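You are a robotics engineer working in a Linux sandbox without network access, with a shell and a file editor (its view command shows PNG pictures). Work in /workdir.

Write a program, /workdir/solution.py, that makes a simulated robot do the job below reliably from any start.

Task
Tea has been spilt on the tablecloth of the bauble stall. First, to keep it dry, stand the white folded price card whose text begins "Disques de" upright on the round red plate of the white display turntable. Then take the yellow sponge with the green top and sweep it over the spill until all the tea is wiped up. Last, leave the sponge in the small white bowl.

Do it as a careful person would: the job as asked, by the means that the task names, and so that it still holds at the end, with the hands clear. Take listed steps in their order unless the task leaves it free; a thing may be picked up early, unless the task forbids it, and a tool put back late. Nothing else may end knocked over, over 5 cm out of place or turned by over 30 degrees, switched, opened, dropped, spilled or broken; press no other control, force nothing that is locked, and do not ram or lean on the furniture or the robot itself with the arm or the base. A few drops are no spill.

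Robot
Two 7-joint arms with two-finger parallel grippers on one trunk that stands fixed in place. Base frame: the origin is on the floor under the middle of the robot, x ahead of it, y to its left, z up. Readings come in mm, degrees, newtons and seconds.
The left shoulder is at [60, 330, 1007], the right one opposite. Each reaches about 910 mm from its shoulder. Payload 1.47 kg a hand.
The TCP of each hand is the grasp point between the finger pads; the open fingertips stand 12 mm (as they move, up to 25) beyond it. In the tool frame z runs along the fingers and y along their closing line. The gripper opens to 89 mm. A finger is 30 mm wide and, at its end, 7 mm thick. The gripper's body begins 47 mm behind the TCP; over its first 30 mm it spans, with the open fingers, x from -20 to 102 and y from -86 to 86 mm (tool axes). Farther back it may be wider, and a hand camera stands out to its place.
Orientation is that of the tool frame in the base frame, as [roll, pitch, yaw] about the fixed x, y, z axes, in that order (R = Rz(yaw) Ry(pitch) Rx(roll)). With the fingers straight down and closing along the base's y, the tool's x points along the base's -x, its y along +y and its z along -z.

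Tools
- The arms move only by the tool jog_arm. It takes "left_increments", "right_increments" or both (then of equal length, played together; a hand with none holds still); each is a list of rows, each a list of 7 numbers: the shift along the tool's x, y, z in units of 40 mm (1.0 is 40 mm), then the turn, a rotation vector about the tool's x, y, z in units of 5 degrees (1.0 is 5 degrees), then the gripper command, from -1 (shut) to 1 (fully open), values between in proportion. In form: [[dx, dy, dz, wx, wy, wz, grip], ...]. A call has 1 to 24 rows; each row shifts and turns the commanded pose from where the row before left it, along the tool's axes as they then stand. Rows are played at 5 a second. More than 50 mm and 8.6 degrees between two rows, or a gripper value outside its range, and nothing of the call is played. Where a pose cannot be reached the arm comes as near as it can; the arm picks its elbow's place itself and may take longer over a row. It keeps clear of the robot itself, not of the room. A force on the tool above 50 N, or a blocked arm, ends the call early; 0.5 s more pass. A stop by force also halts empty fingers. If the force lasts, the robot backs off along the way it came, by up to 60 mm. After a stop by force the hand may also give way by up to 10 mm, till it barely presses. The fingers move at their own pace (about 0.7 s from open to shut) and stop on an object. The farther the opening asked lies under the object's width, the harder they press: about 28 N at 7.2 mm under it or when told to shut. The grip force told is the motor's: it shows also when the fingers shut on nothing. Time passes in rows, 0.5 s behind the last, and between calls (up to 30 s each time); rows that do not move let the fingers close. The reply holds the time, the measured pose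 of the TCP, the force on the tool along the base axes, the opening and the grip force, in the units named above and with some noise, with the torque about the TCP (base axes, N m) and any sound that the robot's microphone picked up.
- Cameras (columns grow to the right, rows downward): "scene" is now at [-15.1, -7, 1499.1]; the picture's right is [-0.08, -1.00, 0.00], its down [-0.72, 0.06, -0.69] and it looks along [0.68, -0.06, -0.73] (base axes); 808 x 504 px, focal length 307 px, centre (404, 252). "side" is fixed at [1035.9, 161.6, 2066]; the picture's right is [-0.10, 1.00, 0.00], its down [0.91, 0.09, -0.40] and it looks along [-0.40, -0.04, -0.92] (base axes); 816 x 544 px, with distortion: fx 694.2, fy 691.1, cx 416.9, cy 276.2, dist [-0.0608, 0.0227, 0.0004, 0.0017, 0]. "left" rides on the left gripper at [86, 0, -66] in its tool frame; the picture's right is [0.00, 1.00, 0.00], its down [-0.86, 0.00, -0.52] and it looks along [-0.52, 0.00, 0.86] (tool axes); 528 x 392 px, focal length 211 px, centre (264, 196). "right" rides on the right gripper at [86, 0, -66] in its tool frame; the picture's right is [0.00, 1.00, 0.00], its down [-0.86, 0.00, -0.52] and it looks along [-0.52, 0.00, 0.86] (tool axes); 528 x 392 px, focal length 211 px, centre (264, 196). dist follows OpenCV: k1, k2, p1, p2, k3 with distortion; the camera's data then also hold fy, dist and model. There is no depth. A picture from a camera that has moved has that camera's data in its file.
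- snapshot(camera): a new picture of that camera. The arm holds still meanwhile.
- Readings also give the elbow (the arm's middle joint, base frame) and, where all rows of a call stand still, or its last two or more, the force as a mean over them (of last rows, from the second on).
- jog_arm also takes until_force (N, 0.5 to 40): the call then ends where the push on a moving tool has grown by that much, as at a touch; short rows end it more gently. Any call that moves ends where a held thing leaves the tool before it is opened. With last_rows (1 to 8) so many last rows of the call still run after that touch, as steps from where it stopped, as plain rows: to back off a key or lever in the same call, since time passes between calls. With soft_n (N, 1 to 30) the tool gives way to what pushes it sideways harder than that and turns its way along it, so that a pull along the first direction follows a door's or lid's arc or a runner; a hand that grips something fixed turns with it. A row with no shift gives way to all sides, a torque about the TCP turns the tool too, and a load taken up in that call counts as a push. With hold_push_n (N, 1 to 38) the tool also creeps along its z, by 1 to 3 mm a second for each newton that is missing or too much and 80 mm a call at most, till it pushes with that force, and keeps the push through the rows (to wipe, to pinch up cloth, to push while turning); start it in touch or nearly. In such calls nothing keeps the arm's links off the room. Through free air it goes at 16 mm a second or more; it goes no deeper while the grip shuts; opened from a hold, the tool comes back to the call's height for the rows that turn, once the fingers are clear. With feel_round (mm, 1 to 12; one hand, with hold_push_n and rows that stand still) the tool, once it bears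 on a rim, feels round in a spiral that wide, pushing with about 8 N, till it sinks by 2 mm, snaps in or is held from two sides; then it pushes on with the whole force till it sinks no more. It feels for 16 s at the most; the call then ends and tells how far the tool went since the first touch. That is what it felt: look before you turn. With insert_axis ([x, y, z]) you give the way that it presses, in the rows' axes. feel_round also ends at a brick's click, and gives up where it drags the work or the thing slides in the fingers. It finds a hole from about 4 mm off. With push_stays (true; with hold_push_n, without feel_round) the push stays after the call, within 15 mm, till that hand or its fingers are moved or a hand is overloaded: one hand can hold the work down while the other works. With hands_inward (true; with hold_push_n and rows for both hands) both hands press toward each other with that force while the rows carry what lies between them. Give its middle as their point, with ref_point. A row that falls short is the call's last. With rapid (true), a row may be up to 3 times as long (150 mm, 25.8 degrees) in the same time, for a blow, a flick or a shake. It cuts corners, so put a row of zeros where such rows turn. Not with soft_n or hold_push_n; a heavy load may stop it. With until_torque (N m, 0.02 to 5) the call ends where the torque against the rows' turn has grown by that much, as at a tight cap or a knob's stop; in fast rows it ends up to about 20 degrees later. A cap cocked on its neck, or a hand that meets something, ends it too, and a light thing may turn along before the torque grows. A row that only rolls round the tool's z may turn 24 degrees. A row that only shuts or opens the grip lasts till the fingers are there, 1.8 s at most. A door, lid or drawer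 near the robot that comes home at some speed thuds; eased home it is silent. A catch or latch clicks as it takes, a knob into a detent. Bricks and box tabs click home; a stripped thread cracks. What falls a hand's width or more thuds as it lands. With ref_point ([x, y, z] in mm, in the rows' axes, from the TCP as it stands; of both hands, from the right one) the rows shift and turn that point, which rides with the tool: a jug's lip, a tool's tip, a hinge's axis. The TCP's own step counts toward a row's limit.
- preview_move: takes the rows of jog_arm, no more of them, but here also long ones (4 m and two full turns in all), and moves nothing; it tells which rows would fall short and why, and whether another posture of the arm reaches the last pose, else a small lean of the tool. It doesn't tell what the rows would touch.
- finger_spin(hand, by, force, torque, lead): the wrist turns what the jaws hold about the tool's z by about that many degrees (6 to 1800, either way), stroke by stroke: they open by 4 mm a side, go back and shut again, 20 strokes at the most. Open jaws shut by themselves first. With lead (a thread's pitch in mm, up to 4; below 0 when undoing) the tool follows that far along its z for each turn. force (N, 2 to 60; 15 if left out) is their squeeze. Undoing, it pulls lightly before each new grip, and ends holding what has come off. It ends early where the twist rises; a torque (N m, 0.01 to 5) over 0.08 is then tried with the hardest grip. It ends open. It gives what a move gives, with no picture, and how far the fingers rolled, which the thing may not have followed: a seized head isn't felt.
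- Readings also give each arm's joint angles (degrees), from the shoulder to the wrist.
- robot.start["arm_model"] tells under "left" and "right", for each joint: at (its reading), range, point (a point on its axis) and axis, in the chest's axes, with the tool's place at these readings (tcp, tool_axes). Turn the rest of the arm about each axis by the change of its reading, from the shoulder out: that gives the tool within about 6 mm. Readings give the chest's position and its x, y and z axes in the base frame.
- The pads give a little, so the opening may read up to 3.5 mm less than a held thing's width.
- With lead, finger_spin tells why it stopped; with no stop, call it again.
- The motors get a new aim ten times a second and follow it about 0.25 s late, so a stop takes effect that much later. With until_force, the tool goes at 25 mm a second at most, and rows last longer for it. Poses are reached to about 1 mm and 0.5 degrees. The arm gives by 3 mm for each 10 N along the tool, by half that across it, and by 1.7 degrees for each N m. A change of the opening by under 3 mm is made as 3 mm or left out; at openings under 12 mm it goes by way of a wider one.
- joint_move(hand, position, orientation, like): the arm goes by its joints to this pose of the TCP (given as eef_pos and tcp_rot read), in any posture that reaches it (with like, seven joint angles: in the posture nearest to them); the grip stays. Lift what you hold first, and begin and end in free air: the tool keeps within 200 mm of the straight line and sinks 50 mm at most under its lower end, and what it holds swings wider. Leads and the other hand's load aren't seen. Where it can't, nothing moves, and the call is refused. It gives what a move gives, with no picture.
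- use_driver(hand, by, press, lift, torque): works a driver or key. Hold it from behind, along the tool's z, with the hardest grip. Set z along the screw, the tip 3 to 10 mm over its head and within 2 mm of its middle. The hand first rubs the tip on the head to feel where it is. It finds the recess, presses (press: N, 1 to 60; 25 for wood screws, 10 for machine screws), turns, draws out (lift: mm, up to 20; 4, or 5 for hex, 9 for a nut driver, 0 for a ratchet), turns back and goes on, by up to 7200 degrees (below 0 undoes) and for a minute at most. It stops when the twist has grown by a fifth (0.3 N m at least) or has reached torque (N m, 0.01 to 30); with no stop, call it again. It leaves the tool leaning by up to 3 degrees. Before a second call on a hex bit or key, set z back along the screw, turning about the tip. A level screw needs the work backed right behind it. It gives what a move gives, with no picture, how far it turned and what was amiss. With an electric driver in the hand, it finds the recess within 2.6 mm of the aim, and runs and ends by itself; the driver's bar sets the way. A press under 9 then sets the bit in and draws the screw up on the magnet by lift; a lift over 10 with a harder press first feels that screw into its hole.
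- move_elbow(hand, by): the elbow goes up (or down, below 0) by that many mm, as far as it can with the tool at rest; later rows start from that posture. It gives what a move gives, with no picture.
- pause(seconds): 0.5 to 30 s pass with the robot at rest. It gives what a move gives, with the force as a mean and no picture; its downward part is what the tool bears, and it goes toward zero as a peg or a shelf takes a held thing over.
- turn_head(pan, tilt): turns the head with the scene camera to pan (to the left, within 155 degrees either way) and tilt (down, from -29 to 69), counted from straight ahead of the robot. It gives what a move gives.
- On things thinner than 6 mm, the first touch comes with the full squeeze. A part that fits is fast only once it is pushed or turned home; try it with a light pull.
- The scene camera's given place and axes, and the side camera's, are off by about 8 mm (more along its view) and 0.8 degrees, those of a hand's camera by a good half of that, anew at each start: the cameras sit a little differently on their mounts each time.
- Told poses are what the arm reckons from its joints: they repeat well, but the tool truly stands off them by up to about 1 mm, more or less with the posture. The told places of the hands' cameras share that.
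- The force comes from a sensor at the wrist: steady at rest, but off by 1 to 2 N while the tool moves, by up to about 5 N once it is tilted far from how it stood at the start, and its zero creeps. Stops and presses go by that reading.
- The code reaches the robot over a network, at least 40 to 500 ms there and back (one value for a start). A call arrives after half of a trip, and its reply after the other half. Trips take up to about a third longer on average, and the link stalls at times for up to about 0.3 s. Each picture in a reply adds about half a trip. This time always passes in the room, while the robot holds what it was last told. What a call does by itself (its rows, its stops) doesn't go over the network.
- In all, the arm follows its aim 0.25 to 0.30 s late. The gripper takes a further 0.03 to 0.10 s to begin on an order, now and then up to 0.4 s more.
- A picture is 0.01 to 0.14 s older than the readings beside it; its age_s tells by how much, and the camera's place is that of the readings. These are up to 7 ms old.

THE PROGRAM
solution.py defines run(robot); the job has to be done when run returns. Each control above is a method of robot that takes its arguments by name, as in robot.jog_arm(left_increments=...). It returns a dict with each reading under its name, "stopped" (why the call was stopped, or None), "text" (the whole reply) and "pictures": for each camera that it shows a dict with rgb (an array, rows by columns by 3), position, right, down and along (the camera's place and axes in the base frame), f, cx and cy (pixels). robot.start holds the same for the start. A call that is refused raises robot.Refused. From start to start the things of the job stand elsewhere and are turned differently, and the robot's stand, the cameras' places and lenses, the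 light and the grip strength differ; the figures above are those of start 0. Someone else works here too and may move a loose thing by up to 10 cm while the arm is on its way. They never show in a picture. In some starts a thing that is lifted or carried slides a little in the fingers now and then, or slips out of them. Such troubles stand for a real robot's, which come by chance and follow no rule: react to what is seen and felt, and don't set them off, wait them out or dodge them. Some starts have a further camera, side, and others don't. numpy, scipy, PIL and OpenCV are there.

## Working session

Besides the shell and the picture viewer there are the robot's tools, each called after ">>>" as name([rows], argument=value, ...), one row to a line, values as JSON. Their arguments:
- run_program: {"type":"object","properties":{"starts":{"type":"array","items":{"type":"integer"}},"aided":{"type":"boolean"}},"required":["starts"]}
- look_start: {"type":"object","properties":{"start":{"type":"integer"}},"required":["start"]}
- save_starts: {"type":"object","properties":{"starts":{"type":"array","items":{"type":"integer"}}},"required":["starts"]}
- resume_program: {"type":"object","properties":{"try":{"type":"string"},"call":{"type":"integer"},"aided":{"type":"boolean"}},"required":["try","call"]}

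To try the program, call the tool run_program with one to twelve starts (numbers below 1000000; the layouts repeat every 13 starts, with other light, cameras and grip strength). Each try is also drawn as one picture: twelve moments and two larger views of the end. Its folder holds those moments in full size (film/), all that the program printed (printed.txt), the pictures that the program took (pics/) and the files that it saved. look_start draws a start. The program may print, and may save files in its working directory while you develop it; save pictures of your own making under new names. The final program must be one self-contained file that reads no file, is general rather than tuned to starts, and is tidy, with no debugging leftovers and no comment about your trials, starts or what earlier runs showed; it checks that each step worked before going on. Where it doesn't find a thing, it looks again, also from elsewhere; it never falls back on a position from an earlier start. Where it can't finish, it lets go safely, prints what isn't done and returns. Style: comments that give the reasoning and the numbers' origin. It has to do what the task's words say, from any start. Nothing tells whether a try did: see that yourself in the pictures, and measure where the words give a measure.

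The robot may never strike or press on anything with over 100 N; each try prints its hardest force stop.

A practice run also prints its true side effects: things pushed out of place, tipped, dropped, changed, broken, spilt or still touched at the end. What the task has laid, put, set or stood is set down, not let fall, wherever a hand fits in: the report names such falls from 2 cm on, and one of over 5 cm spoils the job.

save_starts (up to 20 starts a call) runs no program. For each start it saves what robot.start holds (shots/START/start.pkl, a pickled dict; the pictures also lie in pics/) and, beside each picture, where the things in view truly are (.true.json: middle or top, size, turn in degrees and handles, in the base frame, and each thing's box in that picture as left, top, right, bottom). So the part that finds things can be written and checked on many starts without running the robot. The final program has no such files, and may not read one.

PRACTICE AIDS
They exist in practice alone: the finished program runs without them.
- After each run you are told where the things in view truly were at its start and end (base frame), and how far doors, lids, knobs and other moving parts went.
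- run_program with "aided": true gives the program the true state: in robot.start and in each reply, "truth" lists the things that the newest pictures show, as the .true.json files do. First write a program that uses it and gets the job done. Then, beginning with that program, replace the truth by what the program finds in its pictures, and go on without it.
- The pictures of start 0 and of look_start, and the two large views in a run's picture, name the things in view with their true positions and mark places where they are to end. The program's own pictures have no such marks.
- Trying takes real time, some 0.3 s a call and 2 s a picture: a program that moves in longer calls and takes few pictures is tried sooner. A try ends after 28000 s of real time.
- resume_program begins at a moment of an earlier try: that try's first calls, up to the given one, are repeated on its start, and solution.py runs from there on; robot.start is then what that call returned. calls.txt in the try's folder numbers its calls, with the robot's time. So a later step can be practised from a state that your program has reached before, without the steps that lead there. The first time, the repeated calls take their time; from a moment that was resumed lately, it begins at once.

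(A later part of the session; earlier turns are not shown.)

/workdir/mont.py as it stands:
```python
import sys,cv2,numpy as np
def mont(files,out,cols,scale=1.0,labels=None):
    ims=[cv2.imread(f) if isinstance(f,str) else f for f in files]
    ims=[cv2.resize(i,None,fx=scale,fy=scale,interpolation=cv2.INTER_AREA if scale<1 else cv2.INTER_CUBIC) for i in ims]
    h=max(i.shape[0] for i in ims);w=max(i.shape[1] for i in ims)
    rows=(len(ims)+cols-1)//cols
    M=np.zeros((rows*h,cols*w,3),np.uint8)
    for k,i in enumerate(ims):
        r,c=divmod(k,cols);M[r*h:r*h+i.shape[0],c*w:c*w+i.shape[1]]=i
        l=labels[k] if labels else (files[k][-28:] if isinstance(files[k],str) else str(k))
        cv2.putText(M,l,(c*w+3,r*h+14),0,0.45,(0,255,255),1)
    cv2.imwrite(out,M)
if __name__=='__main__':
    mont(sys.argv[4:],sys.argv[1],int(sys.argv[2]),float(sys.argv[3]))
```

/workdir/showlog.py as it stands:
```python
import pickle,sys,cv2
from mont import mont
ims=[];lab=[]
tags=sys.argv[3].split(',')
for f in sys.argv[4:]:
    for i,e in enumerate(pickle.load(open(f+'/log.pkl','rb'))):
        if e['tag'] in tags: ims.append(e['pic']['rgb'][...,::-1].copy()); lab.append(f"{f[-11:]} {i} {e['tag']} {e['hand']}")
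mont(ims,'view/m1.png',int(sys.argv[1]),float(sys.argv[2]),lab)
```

```bash
cd /workdir && for s in 3 23; do echo == $s; grep -n "op 1[48]\.[0-9] gf 0\.[0-2]" runs/006_start$s/moves.txt | head -12 | cut -c1-230; done; python3 mont.py view/m1.png 3 1 $(for s in 1 3 23; do ls runs/006_start$s/pics/*_right.png | tail -1; done)
```

```text
== 3
35:t68.7 right want [ 544.  -303.   842.6] got [532.0, -339.7, 842.5] rot [-179.6, 0.0, 140.7] F [-0.1, -0.2, -0.4] op 14.3 gf 0.1 q [51.7, 18.1, -54.5, 125.4, 20.2, 45.9, -156.4] stop stopped in row 6 (right hand): the held thing
54:t119.7 right want [ 533.8 -336.   890.2] got [533.8, -336.0, 890.2] rot [-180.0, -0.2, -135.2] F [0.2, -0.3, -0.1] op 14.0 gf 0.1 q [-65.5, 97.8, 114.0, 115.8, -86.6, 115.2, -175.4] stop None 
55:t120.7 right want [ 532.  -341.   842.6] got [533.8, -336.0, 890.2] rot [-180.0, -0.2, -135.2] F [0.2, -0.2, -0.1] op 14.0 gf 0.0 q [-65.5, 97.8, 114.0, 115.8, -86.6, 115.2, -175.4] stop None 
56:t123.9 right want [ 524.  -363.   842.6] got [524.4, -363.0, 842.7] rot [-179.9, -0.1, 132.9] F [0.0, -0.3, -0.3] op 14.0 gf 0.1 q [-73.8, 98.1, 106.5, 120.6, -88.6, 108.4, -87.0] stop None 
57:t125.6 right want [ 544.  -303.   842.6] got [543.7, -303.4, 842.4] rot [179.9, 0.3, 153.1] F [0.4, -0.3, 0.0] op 14.0 gf 0.0 q [-64.5, 96.3, 105.6, 116.9, -88.9, 106.5, -101.4] stop None 
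58:t127.7 right want [ 524.  -363.   842.6] got [523.9, -362.6, 842.1] rot [179.9, -0.1, 132.8] F [-0.1, -0.1, -0.2] op 14.0 gf 0.0 q [-73.9, 98.2, 106.4, 120.8, -88.6, 108.1, -86.8] stop None 
59:t129.5 right want [ 544.  -303.   842.6] got [543.4, -302.4, 843.0] rot [-179.9, -0.3, 153.1] F [0.3, -0.2, 0.0] op 14.0 gf 0.0 q [-63.9, 96.8, 106.0, 116.4, -88.8, 107.4, -101.3] stop None 
60:t131.3 right want [ 524.  -363.   842.6] got [523.9, -363.5, 842.6] rot [179.8, -0.1, 133.3] F [-0.1, -0.4, -0.5] op 14.0 gf 0.1 q [-74.1, 98.4, 106.6, 120.9, -88.8, 108.3, -87.5] stop None 
61:t133.1 right want [ 544.  -303.   842.6] got [544.4, -303.2, 842.3] rot [-179.7, 0.0, 152.8] F [0.1, -0.5, -0.3] op 14.0 gf 0.0 q [-64.0, 96.1, 105.6, 116.3, -88.8, 106.9, -101.1] stop None 
62:t134.2 right want [ 544.4 -303.2  824.3] got [544.5, -303.0, 824.5] rot [-179.8, 0.0, 152.7] F [-0.1, -0.2, -0.1] op 14.0 gf 0.1 q [-64.6, 97.8, 103.8, 117.1, -90.9, 105.9, -101.2] stop None 
63:t135.5 right want [ 544.4 -303.2  806.3] got [544.8, -302.6, 822.9] rot [-179.8, 0.0, 152.7] F [0.1, -0.6, -0.2] op 14.0 gf 0.0 q [-64.6, 97.8, 103.5, 117.2, -90.9, 105.7, -101.2] stop stopped in row 3 (right hand): the force o
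== 23
20:t33.7 right want [ 584.9 -262.9  873.4] got [584.9, -262.9, 873.4] rot [179.7, -0.2, -132.4] F [0.0, -0.3, -0.2] op 18.5 gf 0.1 q [-52.8, 90.6, 106.8, 104.4, -86.0, 106.6, -175.5] stop None 
21:t34.7 right want [ 585.  -264.   842.6] got [584.9, -262.9, 873.4] rot [179.7, -0.2, -132.4] F [0.0, -0.4, 0.0] op 18.5 gf 0.0 q [-52.8, 90.6, 106.8, 104.4, -86.0, 106.6, -175.5] stop None 
22:t38.7 right want [ 565.  -323.   842.6] got [565.0, -323.5, 842.8] rot [179.9, -0.1, 124.0] F [-0.1, 0.0, 0.0] op 18.5 gf 0.1 q [-64.5, 93.0, 103.7, 112.1, -87.5, 103.7, -76.4] stop None 
23:t40.4 right want [ 585.  -263.   842.6] got [586.2, -263.5, 843.3] rot [-179.9, 0.3, 143.8] F [1.1, -1.1, 2.8] op 18.5 gf 0.0 q [-54.3, 91.3, 102.8, 106.3, -87.9, 102.7, -91.8] stop None 
24:t42.0 right want [ 565.  -323.   842.6] got [564.4, -322.3, 841.8] rot [179.6, 0.0, 124.1] F [0.1, 0.1, -0.2] op 18.5 gf 0.1 q [-64.6, 93.2, 103.7, 112.5, -87.8, 103.6, -76.4] stop None 
25:t43.7 right want [ 585.  -263.   842.6] got [585.9, -263.4, 843.1] rot [-179.8, 0.1, 144.0] F [0.6, -1.1, 2.1] op 18.5 gf 0.0 q [-54.1, 91.4, 102.9, 106.1, -87.9, 102.9, -92.0] stop None 
26:t45.3 right want [ 565.  -323.   842.6] got [564.4, -323.1, 842.0] rot [-180.0, 0.0, 124.1] F [0.1, -0.2, 0.0] op 18.5 gf 0.0 q [-64.4, 93.2, 103.8, 112.2, -87.7, 104.0, -76.4] stop None 
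27:t47.0 right want [ 585.  -263.   842.6] got [585.7, -262.5, 843.2] rot [-179.8, 0.0, 144.0] F [0.8, -0.4, 1.2] op 18.5 gf 0.2 q [-54.1, 91.3, 102.9, 106.0, -87.7, 102.9, -91.9] stop None 
28:t48.0 right want [ 585.7 -262.5  825.2] got [585.8, -263.9, 828.8] rot [179.8, 0.1, 143.9] F [0.5, -2.1, 8.8] op 18.1 gf 0.1 q [-55.0, 92.2, 101.2, 107.1, -88.9, 101.1, -91.9] stop None 
29:t49.2 right want [ 585.7 -262.5  807.2] got [585.5, -263.9, 827.8] rot [179.8, 0.2, 143.8] F [-0.4, -0.9, 3.7] op 18.5 gf 0.0 q [-54.9, 93.0, 101.6, 107.2, -89.6, 101.8, -91.8] stop stopped in row 3 (right hand): the force on t
```

View /workdir/view/m1.png

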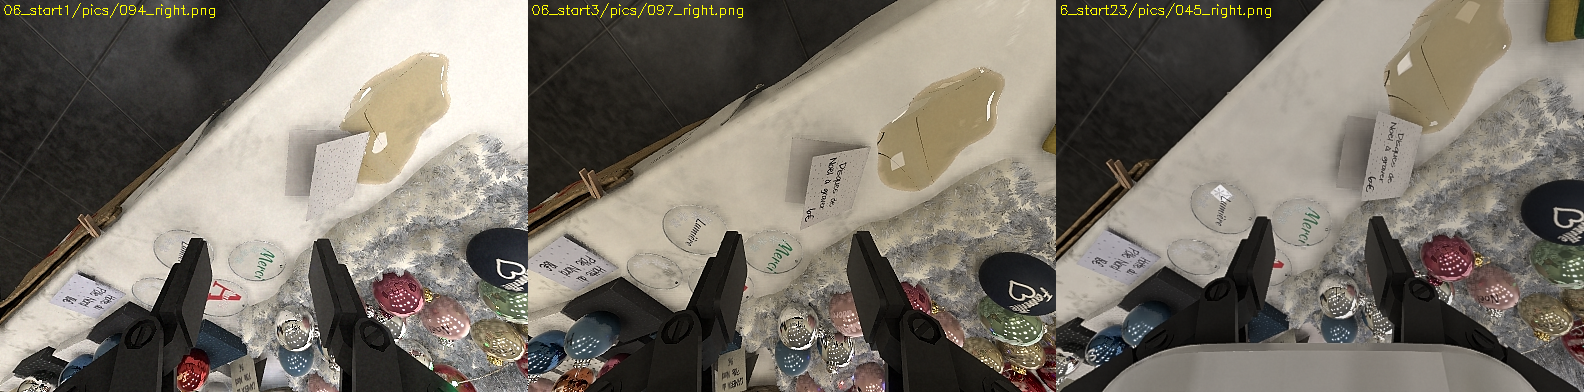

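View /workdir/start0/pics/000_scene.png

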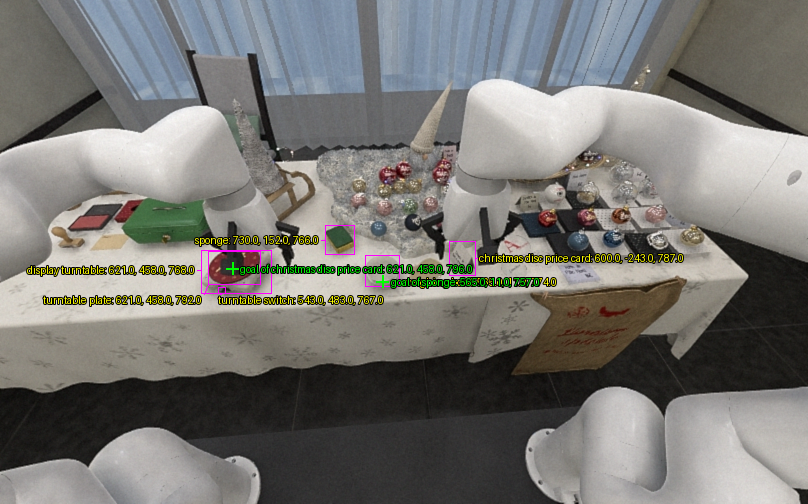

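```bash
cd /workdir && cat > data.py <<'E'
import pickle,glob,numpy as np,cv2
def logs():
    out={}
    for f in sorted(glob.glob('runs/00[45]_start*/log.pkl')):
        out[int(f.split('start')[1].split('/')[0])]=pickle.load(open(f,'rb'))
    return dict(sorted(out.items()))
def T(e): return {t['name']:t for t in e['truth']} if isinstance(e['truth'],list) else e['truth']
E
cat > o1.py <<'E'
from data import *
from mont import mont
import sys
def project(p,X):
    d=np.asarray(X,float)-p['position']; z=d@p['along']
    return np.stack([p['cx']+p['f']*(d@p['right'])/z,p['cy']+p['f']*(d@p['down'])/z],-1)
L=logs()
X,Y=np.meshgrid(np.arange(900,380,-2.),np.arange(700,-600,-2.),indexing='ij')
ims=[];lab=[]
for s,l in L.items():
    best=np.full(X.shape,1e9);M=np.zeros(X.shape+(3,),np.uint8)
    for e in l:
        if e['tag']!='survey': continue
        p=e['pic'];P=np.stack([X,Y,np.full(X.shape,750.)],-1)
        uv=project(p,P).astype(np.float32)
        im=cv2.remap(p['rgb'],uv[...,0],uv[...,1],cv2.INTER_LINEAR)
        ok=(uv[...,0]>0)&(uv[...,0]<527)&(uv[...,1]>0)&(uv[...,1]<391)&((uv[...,1]<225)|(abs(abs(uv[...,0]-264))<70)&(uv[...,1]<300))
        d=np.linalg.norm(P-p['position'],axis=-1)+1e9*~ok
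        M[d<best]=im[d<best];best=np.minimum(best,d)
    ims.append(M[...,::-1].copy());lab.append(str(s))
mont(ims,'view/m1.png',3,1,lab)
t=T(L[0][-1]);print(type(L[0][-1]['truth']))
for k,v in t.items(): print(k,v.get('centre',v.get('top')),v.get('size'))
E
python3 o1.py
```

```text
<class 'dict'>
christmas disc price card [600.0, -244.0, 787.0] [74.0, 51.0, 74.0]
turntable [621.0, 458.0, 796.0] [110.0, 110.0]
sponge [730.0, 152.0, 766.0] None
weighing bowl [565.0, 11.0, 774.0] [100.0, 98.0, 49.0]
turntable switch [543.0, 483.0, 767.0] None
turntable plate [621.0, 458.0, 792.0] None
display turntable [621.0, 458.0, 768.0] [150.0, 150.0, 36.0]
bauble cap [788.0, -173.0, 794.0] [16.0, 16.0, 19.0]
bauble [754.0, -353.0, 789.0] [60.0, 60.0, 65.0]
small yarn tree [945.0, 411.0, 998.0] [116.0, 116.0, 300.0]
wooden sledge [928.0, 421.0, 820.0] [320.0, 162.0, 140.0]
acrylic disc [567.0, -403.0, 751.0] [80.0, 80.0, 2.0]
wooden peg [463.0, -463.0, 746.0] [32.0, 34.0, 15.0]
cash box key [771.0, 727.0, 790.0] None
```

View /workdir/view/m1.png

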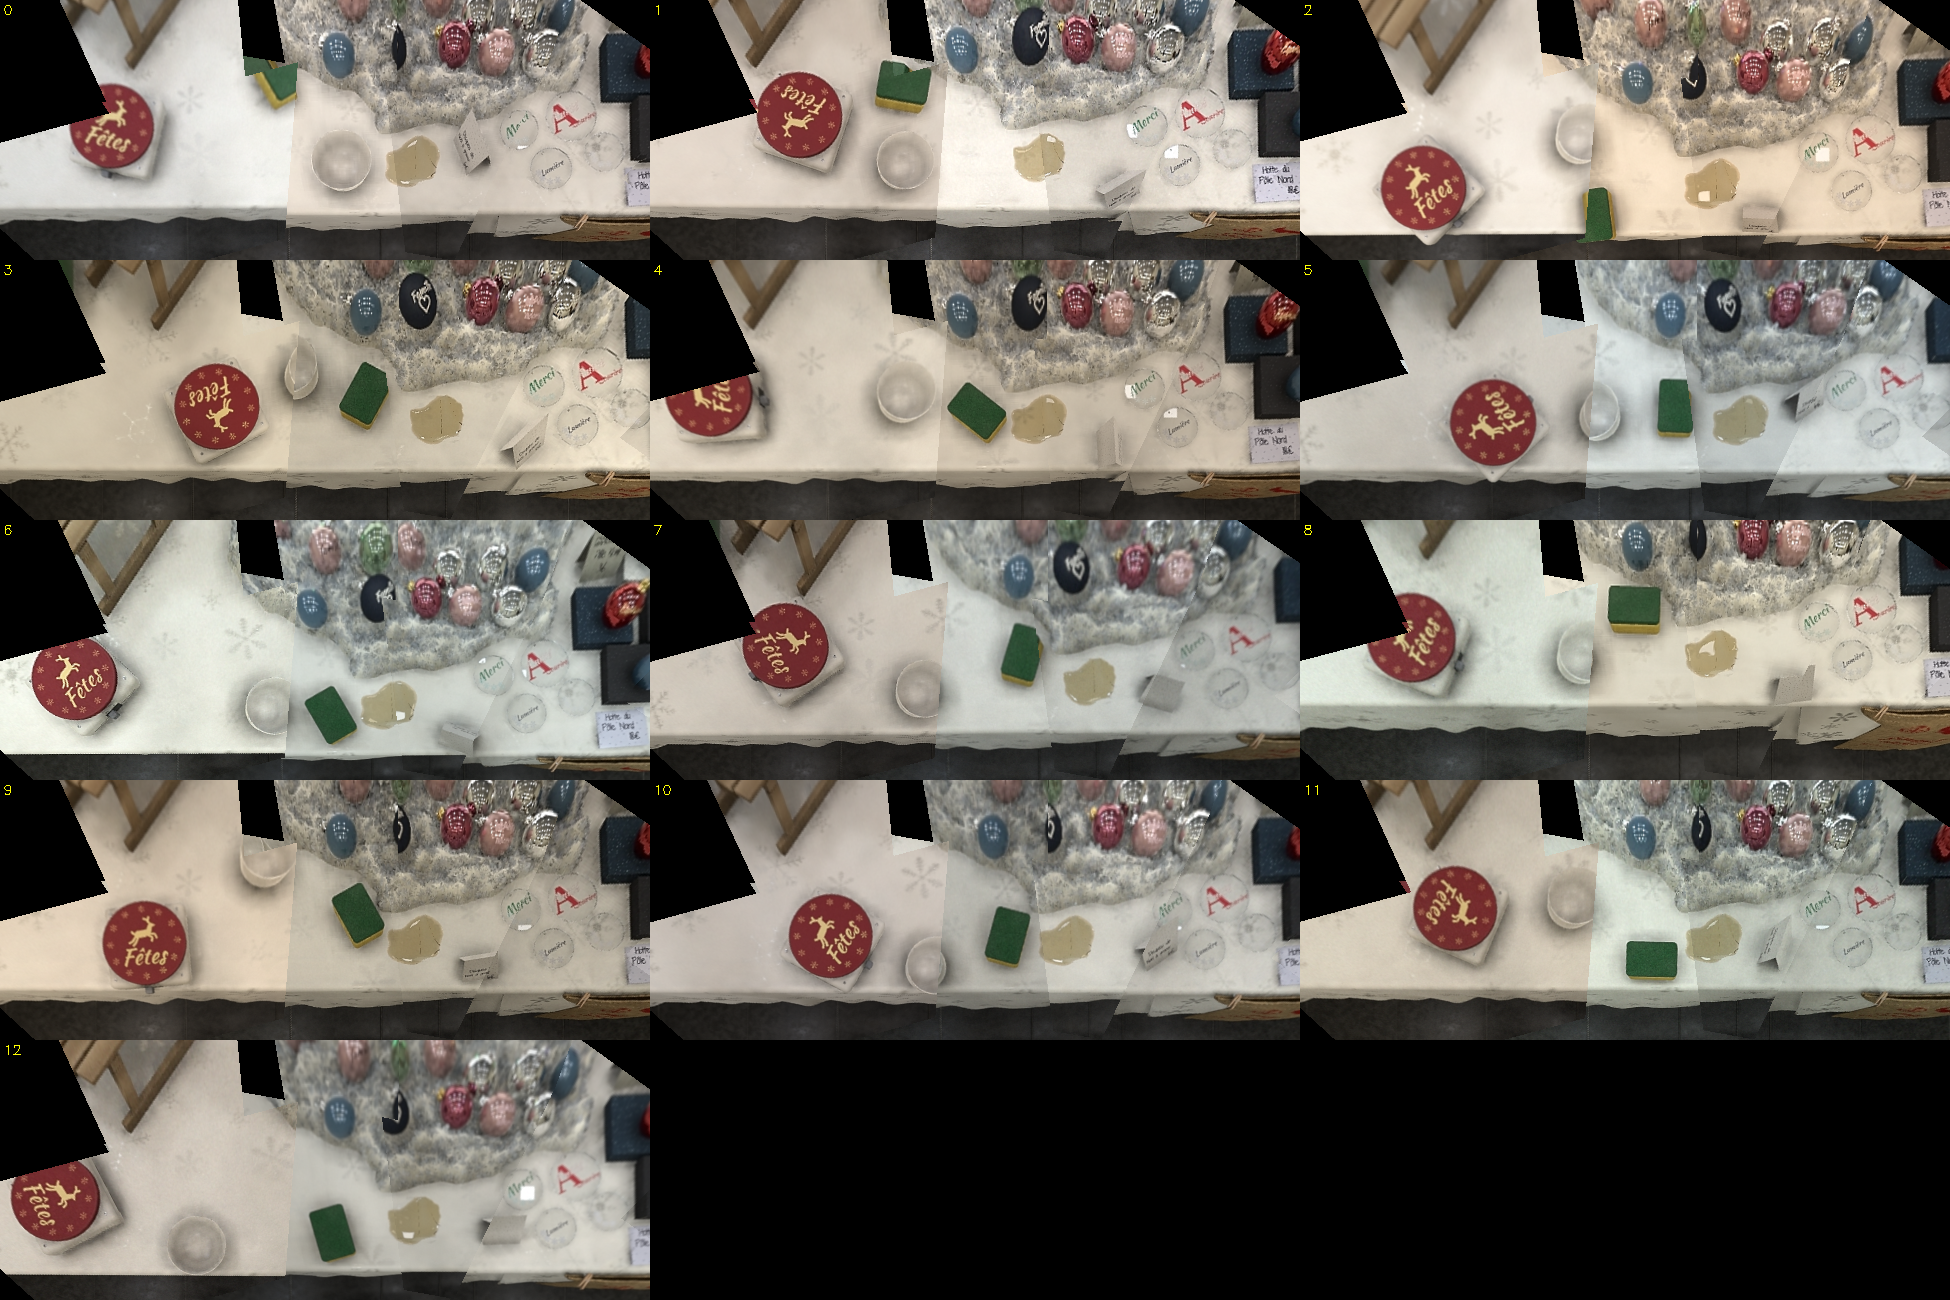

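```bash
cd /workdir && python3 - <<'E'
import pickle,numpy as np
for s in range(0,20,2):
    d=pickle.load(open(f'shots/{s}/start.pkl','rb'))
    print(s,d['left_eef_pos'],d['left_tcp_rot'],d['left_joint angles'][6],d['right_eef_pos'],d['right_tcp_rot'],d['right_joint angles'][6],d['chest position'], {k:round(d['pictures'][k]['f']) for k in d['pictures']})
print(d['arm_model']['left'])
print(d['pictures']['left'].keys())
E
python3 - <<'E'
import sys; sys.path.insert(0,'/workdir')
import os; os.chdir('/workdir')
from data import *
L=logs()
for s,l in L.items():
    t=T(l[3]); 
    print(s,[ (k[-6:],t[k].get('centre',t[k].get('top'))[:2],t[k].get('yaw')) for k in ('christmas disc price card','sponge','weighing bowl','turntable') if k in t])
print(T(L[0][3])['sponge'],T(L[0][3])['christmas disc price card'])
print([e['tag'] for e in L[1]])
import json,glob
for f in glob.glob('shots/6/pics/*side*.true.json')+glob.glob('shots/6/pics/*scene*.true.json'):
    j=json.load(open(f)); j=j if isinstance(j,list) else j.get('things',j)
    for t in j:
        if 'card' in t['name'] or 'label' in t['name'] or 'blanket' in t['name'] or 'sign' in t['name']: print(t['name'],t.get('centre'),t.get('size'))
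E
```

```text
0 [398.8, 234.6, 1049.9] [-179.9, 0.0, 180.0] -157.1 [359.3, -155.8, 1084.3] [-180.0, 0.0, 179.9] -139.6 [0.1, -0.1, 1006.9] {'scene': 307, 'right': 211, 'left': 211, 'side': 694}
2 [439.0, 304.2, 1007.8] [-180.0, 0.0, -180.0] -148.8 [514.3, -161.2, 980.2] [180.0, 0.0, 180.0] -159.1 [0.2, 0.0, 1007.0] {'scene': 315, 'right': 211, 'left': 211, 'side': 654}
4 [382.0, 261.1, 1086.4] [-179.9, 0.0, -180.0] -151.9 [448.6, -114.3, 1042.1] [180.0, 0.0, 180.0] -150.3 [0.0, -0.1, 1006.9] {'scene': 300, 'right': 211, 'left': 211, 'side': 694}
6 [458.3, 315.1, 988.8] [-180.0, 0.1, 180.0] -152.3 [447.9, -114.7, 1045.4] [-180.0, 0.0, -179.9] -150.4 [0.2, -0.1, 1007.1] {'scene': 366, 'right': 211, 'left': 211, 'side': 632}
8 [425.4, 183.0, 1060.0] [180.0, 0.0, -180.0] -154.1 [426.0, -181.6, 1035.1] [-179.9, 0.0, 180.0] -139.5 [0.2, -0.1, 1006.9] {'scene': 362, 'right': 211, 'left': 211, 'side': 694}
10 [564.2, 316.8, 1013.3] [180.0, 0.0, -179.9] -145.1 [441.7, -138.3, 1001.7] [-179.9, 0.0, -179.9] -147.6 [-0.1, 0.0, 1007.0] {'scene': 302, 'right': 211, 'left': 211, 'side': 532}
12 [541.2, 335.0, 996.7] [179.9, 0.1, 179.9] 160.2 [496.9, -85.4, 978.0] [180.0, 0.1, -180.0] -148.9 [0.1, -0.0, 1007.0] {'scene': 358, 'right': 211, 'left': 211, 'side': 604}
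14 [452.8, 347.2, 1030.9] [-180.0, 0.0, 180.0] 161.2 [452.8, -94.1, 998.6] [180.0, 0.0, -180.0] -149.1 [-0.1, -0.1, 1007.0] {'scene': 418, 'right': 211, 'left': 211, 'side': 435}
16 [445.6, 124.6, 1059.9] [179.9, -0.1, 179.9] -150.5 [421.9, -190.6, 1077.4] [180.0, 0.0, 179.9] -139.4 [-0.0, 0.0, 1007.0] {'scene': 413, 'right': 211, 'left': 211, 'side': 460}
18 [373.8, 115.4, 1073.5] [180.0, 0.0, 179.9] -138.5 [405.9, -223.6, 1052.4] [180.0, 0.0, 179.8] -138.6 [0.0, 0.1, 1007.1] {'scene': 354, 'right': 211, 'left': 211, 'side': 489}
{'at': [60.77, -20.9, -21.67, 118.62, -7.67, 81.03, -138.48], 'range': [[-175.0, 175.0], [-116.0, 118.0], [-175.0, 175.0], [-3.0, 181.0], [-175.0, 175.0], [-95.0, 178.0], [-175.0, 175.0]], 'point': [[60.0, 330.0, 0.0], [60.0, 330.0, 0.0], [9.0, 421.2, 273.7], [48.1, 390.9, 291.1], [316.9, 166.0, 313.4], [316.9, 166.0, 313.4], [373.7, 115.6, 216.4]], 'axis': [[0.0, 0.0, -1.0], [0.8727, 0.4883, 0.0], [0.1742, -0.3113, -0.9342], [0.6426, 0.7548, -0.1317], [-0.7385, 0.6559, 0.1565], [0.6641, 0.7476, 0.0001], [0.0003, -0.0004, 1.0]], 'slides': [False, False, False, False, False, False, False], 'tcp': [373.7, 115.6, 66.6], 'tool_axes': [[-1.0, 0.0017, 0.0003], [0.0017, 1.0, 0.0004], [-0.0003, 0.0004, -1.0]]}
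dict_keys(['position', 'right', 'down', 'along', 'f', 'cx', 'cy', 'age_s', 'rgb'])
0 [('e card', [600.0, -243.0], -159.0), ('sponge', [730.0, 152.0], None), ('g bowl', [565.0, 11.0], -149.0), ('ntable', [621.0, 458.0], -103.0)]
1 [('e card', [516.0, -231.0], -59.0), ('sponge', [710.0, 200.0], None), ('g bowl', [560.0, 200.0], -90.0), ('ntable', [638.0, 385.0], 72.0)]
2 [('e card', [461.0, -222.0], -93.0), ('sponge', [468.0, 103.0], None), ('g bowl', [608.0, 152.0], -112.0), ('ntable', [514.0, 434.0], -45.0)]
3 [('e card', [524.0, -343.0], -47.0), ('sponge', [615.0, -33.0], None), ('g bowl', [655.0, 100.0], -96.0), ('ntable', [588.0, 273.0], 117.0)]
4 [('e card', [522.0, -217.0], 3.0), ('sponge', [585.0, 44.0], None), ('g bowl', [614.0, 200.0], 169.0), ('ntable', [612.0, 540.0], 4.0)]
5 [('e card', [617.0, -298.0], -56.0), ('sponge', [594.0, -43.0], None), ('g bowl', [580.0, 106.0], -8.0), ('ntable', [561.0, 309.0], 44.0)]
6 [('e card', [464.0, -216.0], 70.0), ('sponge', [506.0, 37.0], None), ('g bowl', [516.0, 170.0], -91.0), ('ntable', [567.0, 522.0], -43.0)]
7 [('e card', [554.0, -313.0], 74.0), ('sponge', [621.0, -41.0], None), ('g bowl', [555.0, 166.0], -93.0), ('ntable', [632.0, 407.0], -145.0)]
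8 [('e card', [558.0, -283.0], 97.0), ('sponge', [704.0, 25.0], None), ('g bowl', [610.0, 150.0], -90.0), ('ntable', [633.0, 445.0], -21.0)]
9 [('e card', [527.0, -251.0], -81.0), ('sponge', [618.0, -11.0], None), ('g bowl', [720.0, 179.0], -38.0), ('ntable', [560.0, 397.0], -85.0)]
10 [('e card', [565.0, -303.0], -56.0), ('sponge', [578.0, -7.0], None), ('g bowl', [523.0, 154.0], 77.0), ('ntable', [576.0, 336.0], -29.0)]
11 [('e card', [558.0, -246.0], 161.0), ('sponge', [531.0, -2.0], None), ('g bowl', [640.0, 167.0], 57.0), ('ntable', [619.0, 379.0], 158.0)]
12 [('e card', [511.0, -295.0], 92.0), ('sponge', [500.0, 33.0], None), ('g bowl', [485.0, 305.0], 176.0), ('ntable', [565.0, 547.0], -152.0)]
{'name': 'sponge', 'centre': [730.0, 152.0, 766.0], 'corners': [[784.0, 148.0, 779.0], [754.0, 200.0, 753.0], [676.0, 155.0, 753.0], [706.0, 104.0, 753.0]], 'top_z': 782.0} {'name': 'christmas disc price card', 'centre': [600.0, -243.0, 787.0], 'size': [74.0, 51.0, 74.0], 'yaw': -159.0, 'tilt': 0, 'foot_top_z': [750.0, 824.0]}
['survey', 'survey', 'survey', 'survey', 'bowl', 'plate', 'card930', 'card865', 'held', 'after', 'card865', 'held', 'after', 'card865', 'held', 'after']
christmas disc price card [464.0, -216.0, 787.0] [74.0, 51.0, 74.0]
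christmas disc price card [464.0, -216.0, 787.0] [74.0, 51.0, 74.0]
```

```bash
cd /workdir && python3 showlog.py 4 0.9 card865,held,after runs/005_start5 runs/005_start8 runs/005_start10 runs/005_start12 && nproc
```

```text
2
```

View /workdir/view/m1.png

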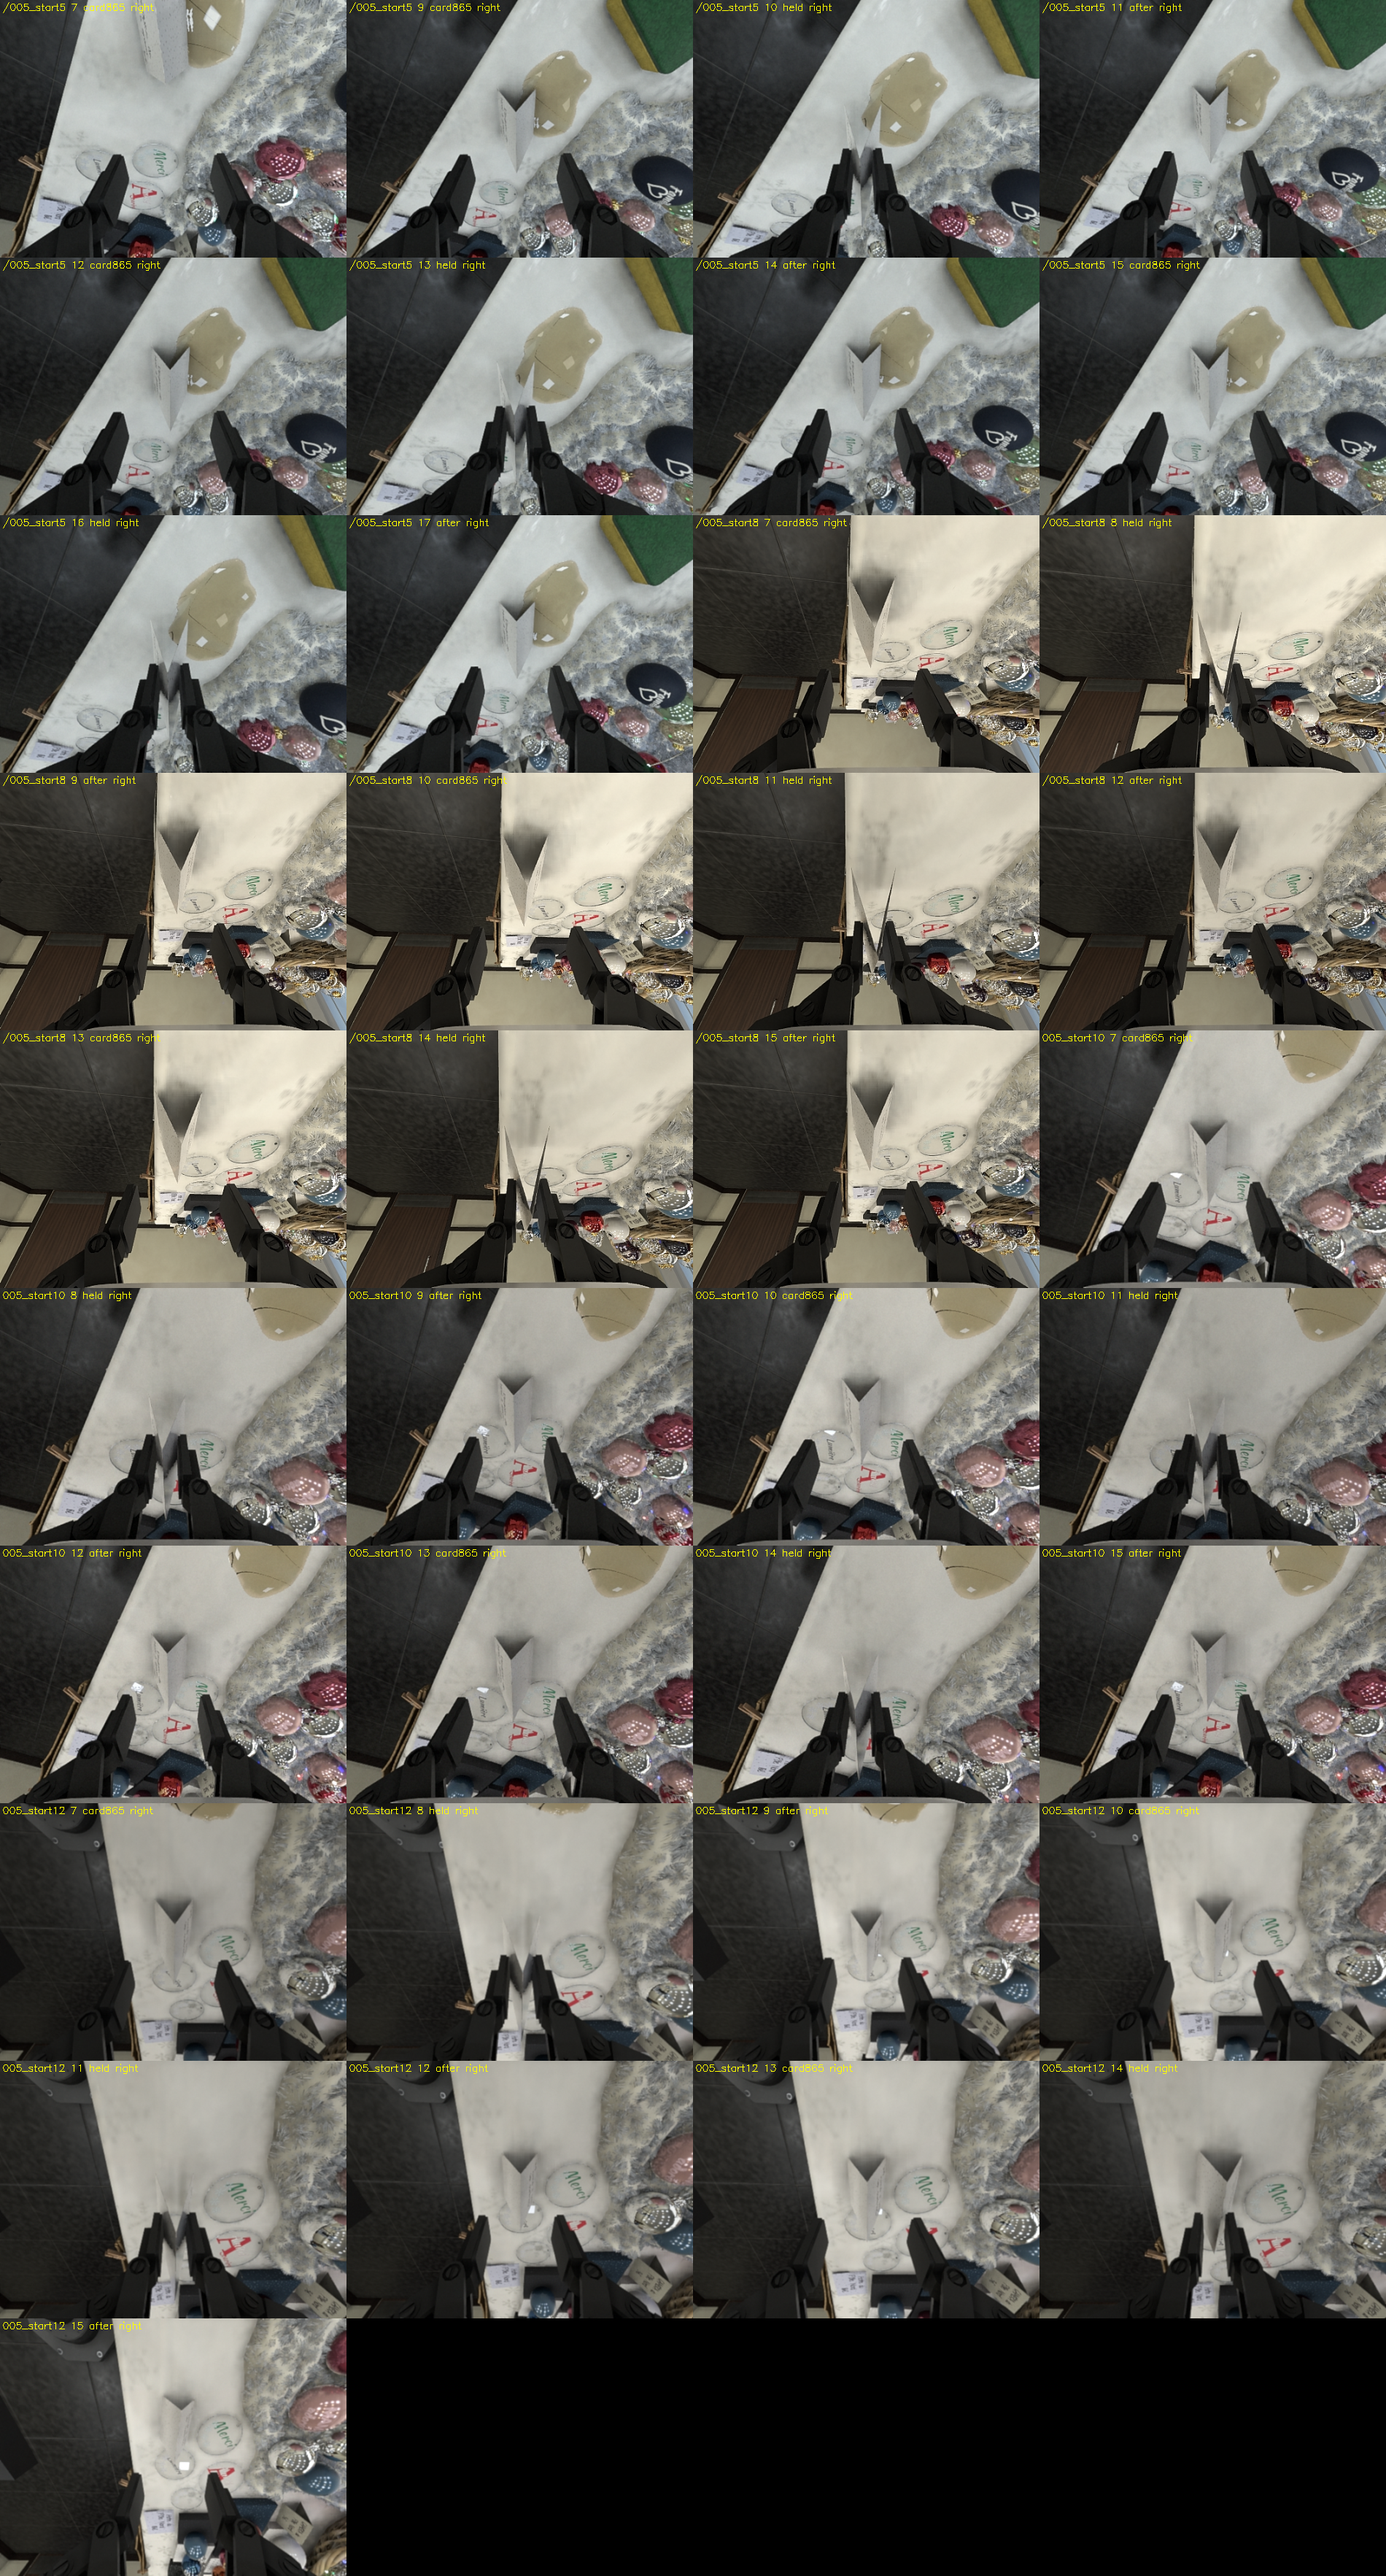

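```bash
mkdir -p /workdir/src && cd /workdir && cat > see0.py <<'E'
import numpy as np, cv2
TABLE=750.
SIG=1.0;KN=4.;FLOOR=1e-5;MODE='tensor'
class View:
    def __init__(s,pic):
        s.rgb=pic['rgb']; s.eye=np.array(pic['position'],float)
        s.axes=np.array([pic['right'],pic['down'],pic['along']],float); s.f=pic['f']; s.c=np.array([pic['cx'],pic['cy']])
        img=cv2.GaussianBlur(s.rgb.astype(np.float32),(0,0),SIG)
        lg=np.log(img+20)
        gx=cv2.Sobel(lg,cv2.CV_32F,1,0)/8; gy=cv2.Sobel(lg,cv2.CV_32F,0,1)/8
        xx,yy,xy=(gx*gx).mean(2),(gy*gy).mean(2),(gx*gy).mean(2)
        light=img.mean(2); bright=light>np.percentile(light,70)
        noise=np.percentile((xx+yy)[bright],40)
        s.noise=noise
        sc=xx+yy+KN*noise+FLOOR
        s.sharp=np.dstack([(xx-yy)/sc,2*xy/sc]).astype(np.float32)
        s.soft=cv2.GaussianBlur(s.sharp,(0,0),2.)
        s.sharp=cv2.GaussianBlur(s.sharp,(0,0),.7)
        s.cloth=np.median(img[bright],axis=0)
        s.img=img
    def pixels(s,P):
        d=(np.asarray(P,float)-s.eye)@s.axes.T
        return s.c+s.f*d[...,:2]/np.maximum(d[...,2:],1)
def sample(m,uv):
    sh=uv.shape[:-1]; uv=uv.reshape(-1,2).astype(np.float32); n=len(uv); w=4096
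    pad=np.zeros(((n+w-1)//w*w,2),np.float32); pad[:n]=uv
    out=cv2.remap(m,pad.reshape(-1,w,2),None,cv2.INTER_LINEAR)
    return out.reshape((len(pad),)+m.shape[2:])[:n].reshape(sh+m.shape[2:])
def tent():
    L,W,H=37,25.5,74
    E=[]
    leaf=lambda s:np.array([0,s*H,W])
    E.append(((-L,0,H),(L,0,H),leaf(1),leaf(-1)))
    for s in(1,-1):
        E.append(((-L,s*W,0),(L,s*W,0),leaf(s),leaf(s)))
        for e in(1,-1): E.append(((e*L,0,H),(e*L,s*W,0),leaf(s),(e,0,0)))
    P=[];
    for a,b,n1,n2 in E:
        a,b=np.array(a,float),np.array(b,float)
        for t in np.linspace(.08,.92,8): P.append([a+t*(b-a),b-a,n1,n2])
    return np.array(P,float)
def ring(r,h):
    a=np.linspace(0,2*np.pi,48,endpoint=False); c,s_,o=np.cos(a),np.sin(a),0*a
    return np.stack([np.stack([r*c,r*s_,o+h],1),np.stack([-s_,c,o],1),np.stack([o,o,o+1],1),np.stack([o,o,o+1],1)],1)
def Rz(d):
    c,s=np.cos(np.radians(d)),np.sin(np.radians(d)); return np.array([[c,-s,0],[s,c,0],[0,0,1]])
def score(views,model,places,yaw,soft):
    m=model@Rz(yaw).T
    tot=np.zeros(len(places)); cnt=np.zeros(len(places))
    for v in views:
        off=(places-v.eye)
        face=lambda k:(off@m[:,k].T+(m[:,0]*m[:,k]).sum(1))<0
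        d=((off@v.axes.T)[:,None]+m[:,0]@v.axes.T).astype(np.float32); t=(m[:,1]@v.axes.T).astype(np.float32)
        q=d[...,:2]/np.maximum(d[...,2:],1)
        tu,tv=t[:,0]-q[...,0]*t[:,2],t[:,1]-q[...,1]*t[:,2]
        uv=q*np.float32(v.f)+v.c.astype(np.float32)
        e=sample(v.soft if soft else v.sharp,uv)
        ok=(face(2)|face(3))&(abs(q[...,0])<262/v.f)&(abs(q[...,1])<194/v.f)
        tot+=(ok*(e[...,0]*(tv*tv-tu*tu)-2*e[...,1]*tu*tv)/(tu*tu+tv*tv+1e-6)).sum(1); cnt+=ok.sum(1)
    return tot/(cnt+0.25*len(model))
def search(views,model,places,yaws,keep=8):
    S=np.array([score(views,model,places,y,True) for y in yaws]); best=S.max(0); out=[]
    for _ in range(keep):
        i=best.argmax()
        if best[i]<0: break
        p,y=places[i],yaws[S[:,i].argmax()]
        best[np.linalg.norm(places-p,axis=1)<20]=-1
        for st in(2,1,.5):
            g=np.arange(-2,3)*st; pl=p+np.array([(a,b,0) for a in g for b in g]); ys=y+g*1.5 if len(yaws)>1 else yaws
            s=np.array([score(views,model,pl,k,False) for k in ys]); a,b=np.unravel_index(s.argmax(),s.shape); p,y=pl[b],ys[a]
        out.append((s.max(),p,y))
    return sorted(out,key=lambda t:-t[0])
def grid(x0,x1,y0,y1,st,z=TABLE):
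    return np.array([(x,y,z) for x in np.arange(x0,x1+1,st) for y in np.arange(y0,y1+1,st)],float)
E
cat > t1.py <<'E'
from data import *
import see0 as S,time,sys
for a in sys.argv[1:]:
    k,v=a.split('=');setattr(S,k,float(v))
L=logs();M=S.tent()
def rep(tag,res,c):
    good=[r for r in res if np.linalg.norm(r[1][:2]-c['centre'][:2])<12]
    bad=[r for r in res if np.linalg.norm(r[1][:2]-c['centre'][:2])>=25]
    g=good[0] if good else None
    return f"{tag} "+(f"{g[0]:.2f} d{np.round(g[1][:2]-c['centre'][:2]).astype(int)} y{(g[2]-c['yaw']+90)%180-90:.0f}" if g else 'MISS')+f" bad {bad[0][0]:.2f}"
for s,l in L.items():
    t0=time.time();o=[]
    c=T(l[3])['christmas disc price card']
    V=[S.View(e['pic']) for e in l[1:4]]
    o.append(rep('sv',S.search(V,M,S.grid(430,760,-480,0,5),np.arange(0,180,10.)),c))
    for tag in('card930','card865'):
        e=[e for e in l if e['tag']==tag][-1]; c=T(e)['christmas disc price card'];x,y=c['centre'][:2]
        o.append(rep(tag,S.search([S.View(e['pic'])],M,S.grid(x-101,x+100,y-102,y+100,4),np.arange(0,180,8.)),c))
    print(s,*o,f"{time.time()-t0:.1f}s n={V[0].noise**.5:.4f}",sep=' | ')
E
python3 t1.py
```

```text
0 | sv 0.44 d[-7  0] y1 bad 0.40 | card930 0.47 d[5 0] y-1 bad 0.30 | card865 0.54 d[4 0] y-1 bad 0.32 | 1.3s n=0.0044
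1 | sv 0.50 d[ 2 -4] y-0 bad 0.50 | card930 0.43 d[ 0 -5] y-0 bad 0.41 | card865 0.47 d[-2 -6] y1 bad 0.36 | 1.1s n=0.0052
2 | sv 0.64 d[1 0] y1 bad 0.45 | card930 0.54 d[ 1 -2] y1 bad 0.34 | card865 0.66 d[ 0 -2] y0 bad 0.41 | 1.2s n=0.0037
3 | sv 0.46 d[0 0] y2 bad 0.42 | card930 MISS bad 0.51 | card865 0.47 d[2 2] y0 bad 0.42 | 1.1s n=0.0047
4 | sv MISS bad 0.41 | card930 0.45 d[0 2] y0 bad 0.37 | card865 0.44 d[0 3] y-0 bad 0.37 | 1.1s n=0.0063
5 | sv 0.51 d[-2 -4] y-0 bad 0.39 | card930 0.49 d[-4 -2] y0 bad 0.38 | card865 0.53 d[-4 -2] y0 bad 0.36 | 1.1s n=0.0047
6 | sv 0.49 d[2 2] y2 bad 0.35 | card930 0.53 d[-2  2] y-0 bad 0.50 | card865 0.36 d[10  2] y-18 bad 0.52 | 1.1s n=0.0053
7 | sv 0.67 d[-1 -4] y0 bad 0.38 | card930 0.40 d[-2  3] y-0 bad 0.29 | card865 0.49 d[-2  4] y-0 bad 0.31 | 1.2s n=0.0047
8 | sv 0.61 d[2 2] y0 bad 0.50 | card930 0.62 d[ 5 -2] y-1 bad 0.39 | card865 0.62 d[ 5 -3] y-1 bad 0.42 | 1.1s n=0.0072
9 | sv 0.58 d[ 0 -4] y-0 bad 0.41 | card930 0.29 d[-8 -6] y2 bad 0.32 | card865 0.42 d[-4  2] y0 bad 0.32 | 1.1s n=0.0048
10 | sv MISS bad 0.44 | card930 0.41 d[-6 -4] y0 bad 0.30 | card865 0.54 d[-6 -4] y0 bad 0.37 | 1.1s n=0.0051
11 | sv 0.39 d[ 2 -4] y-2 bad 0.49 | card930 0.30 d[7 7] y6 bad 0.38 | card865 0.38 d[-1 -4] y-2 bad 0.33 | 1.1s n=0.0070
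12 | sv 0.65 d[ 7 -4] y-0 bad 0.33 | card930 MISS bad 0.49 | card865 0.53 d[ 1 -7] y0 bad 0.38 | 1.2s n=0.0029
```

```bash
cd /workdir && cat > t2.py <<'E'
from data import *
import see0 as S
from mont import mont
L=logs();M=S.tent();ims=[];lab=[]
def draw(v,res,cen):
    im=cv2.resize(v.rgb[...,::-1],None,fx=2,fy=2,interpolation=cv2.INTER_CUBIC)
    for r,col in zip(res,[(0,0,255),(255,0,0)]):
        for u in v.pixels(M[:,0]@S.Rz(r[2]).T+r[1]): cv2.circle(im,tuple((u*2+.5).astype(int)),1,col,-1)
    u=(v.pixels(cen)*2).astype(int); x=np.clip(u[0]-230,0,1056-460);y=np.clip(u[1]-190,0,784-380)
    return im[y:y+380,x:x+460].copy()
for s,i in[(4,1),(10,3),(11,1),(1,1)]:
    l=L[s];c=T(l[3])['christmas disc price card'];V=[S.View(e['pic']) for e in l[1:4]]
    r=S.search(V,M,S.grid(430,760,-480,0,5),np.arange(0,180,10.));ims.append(draw(V[i-1],r,c['centre']));lab.append(f"{s} {r[0][1]}")
for s,tag in[(3,'card930'),(12,'card930'),(11,'card930'),(6,'card865')]:
    e=[e for e in L[s] if e['tag']==tag][-1]; c=T(e)['christmas disc price card'];x,y=c['centre'][:2];v=S.View(e['pic'])
    r=S.search([v],M,S.grid(x-101,x+100,y-102,y+100,4),np.arange(0,180,8.));ims.append(draw(v,r,c['centre']));lab.append(f"{s} {tag}")
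mont(ims,'view/m1.png',4,1,lab)
E
python3 t2.py
```

```text
(no output)
```

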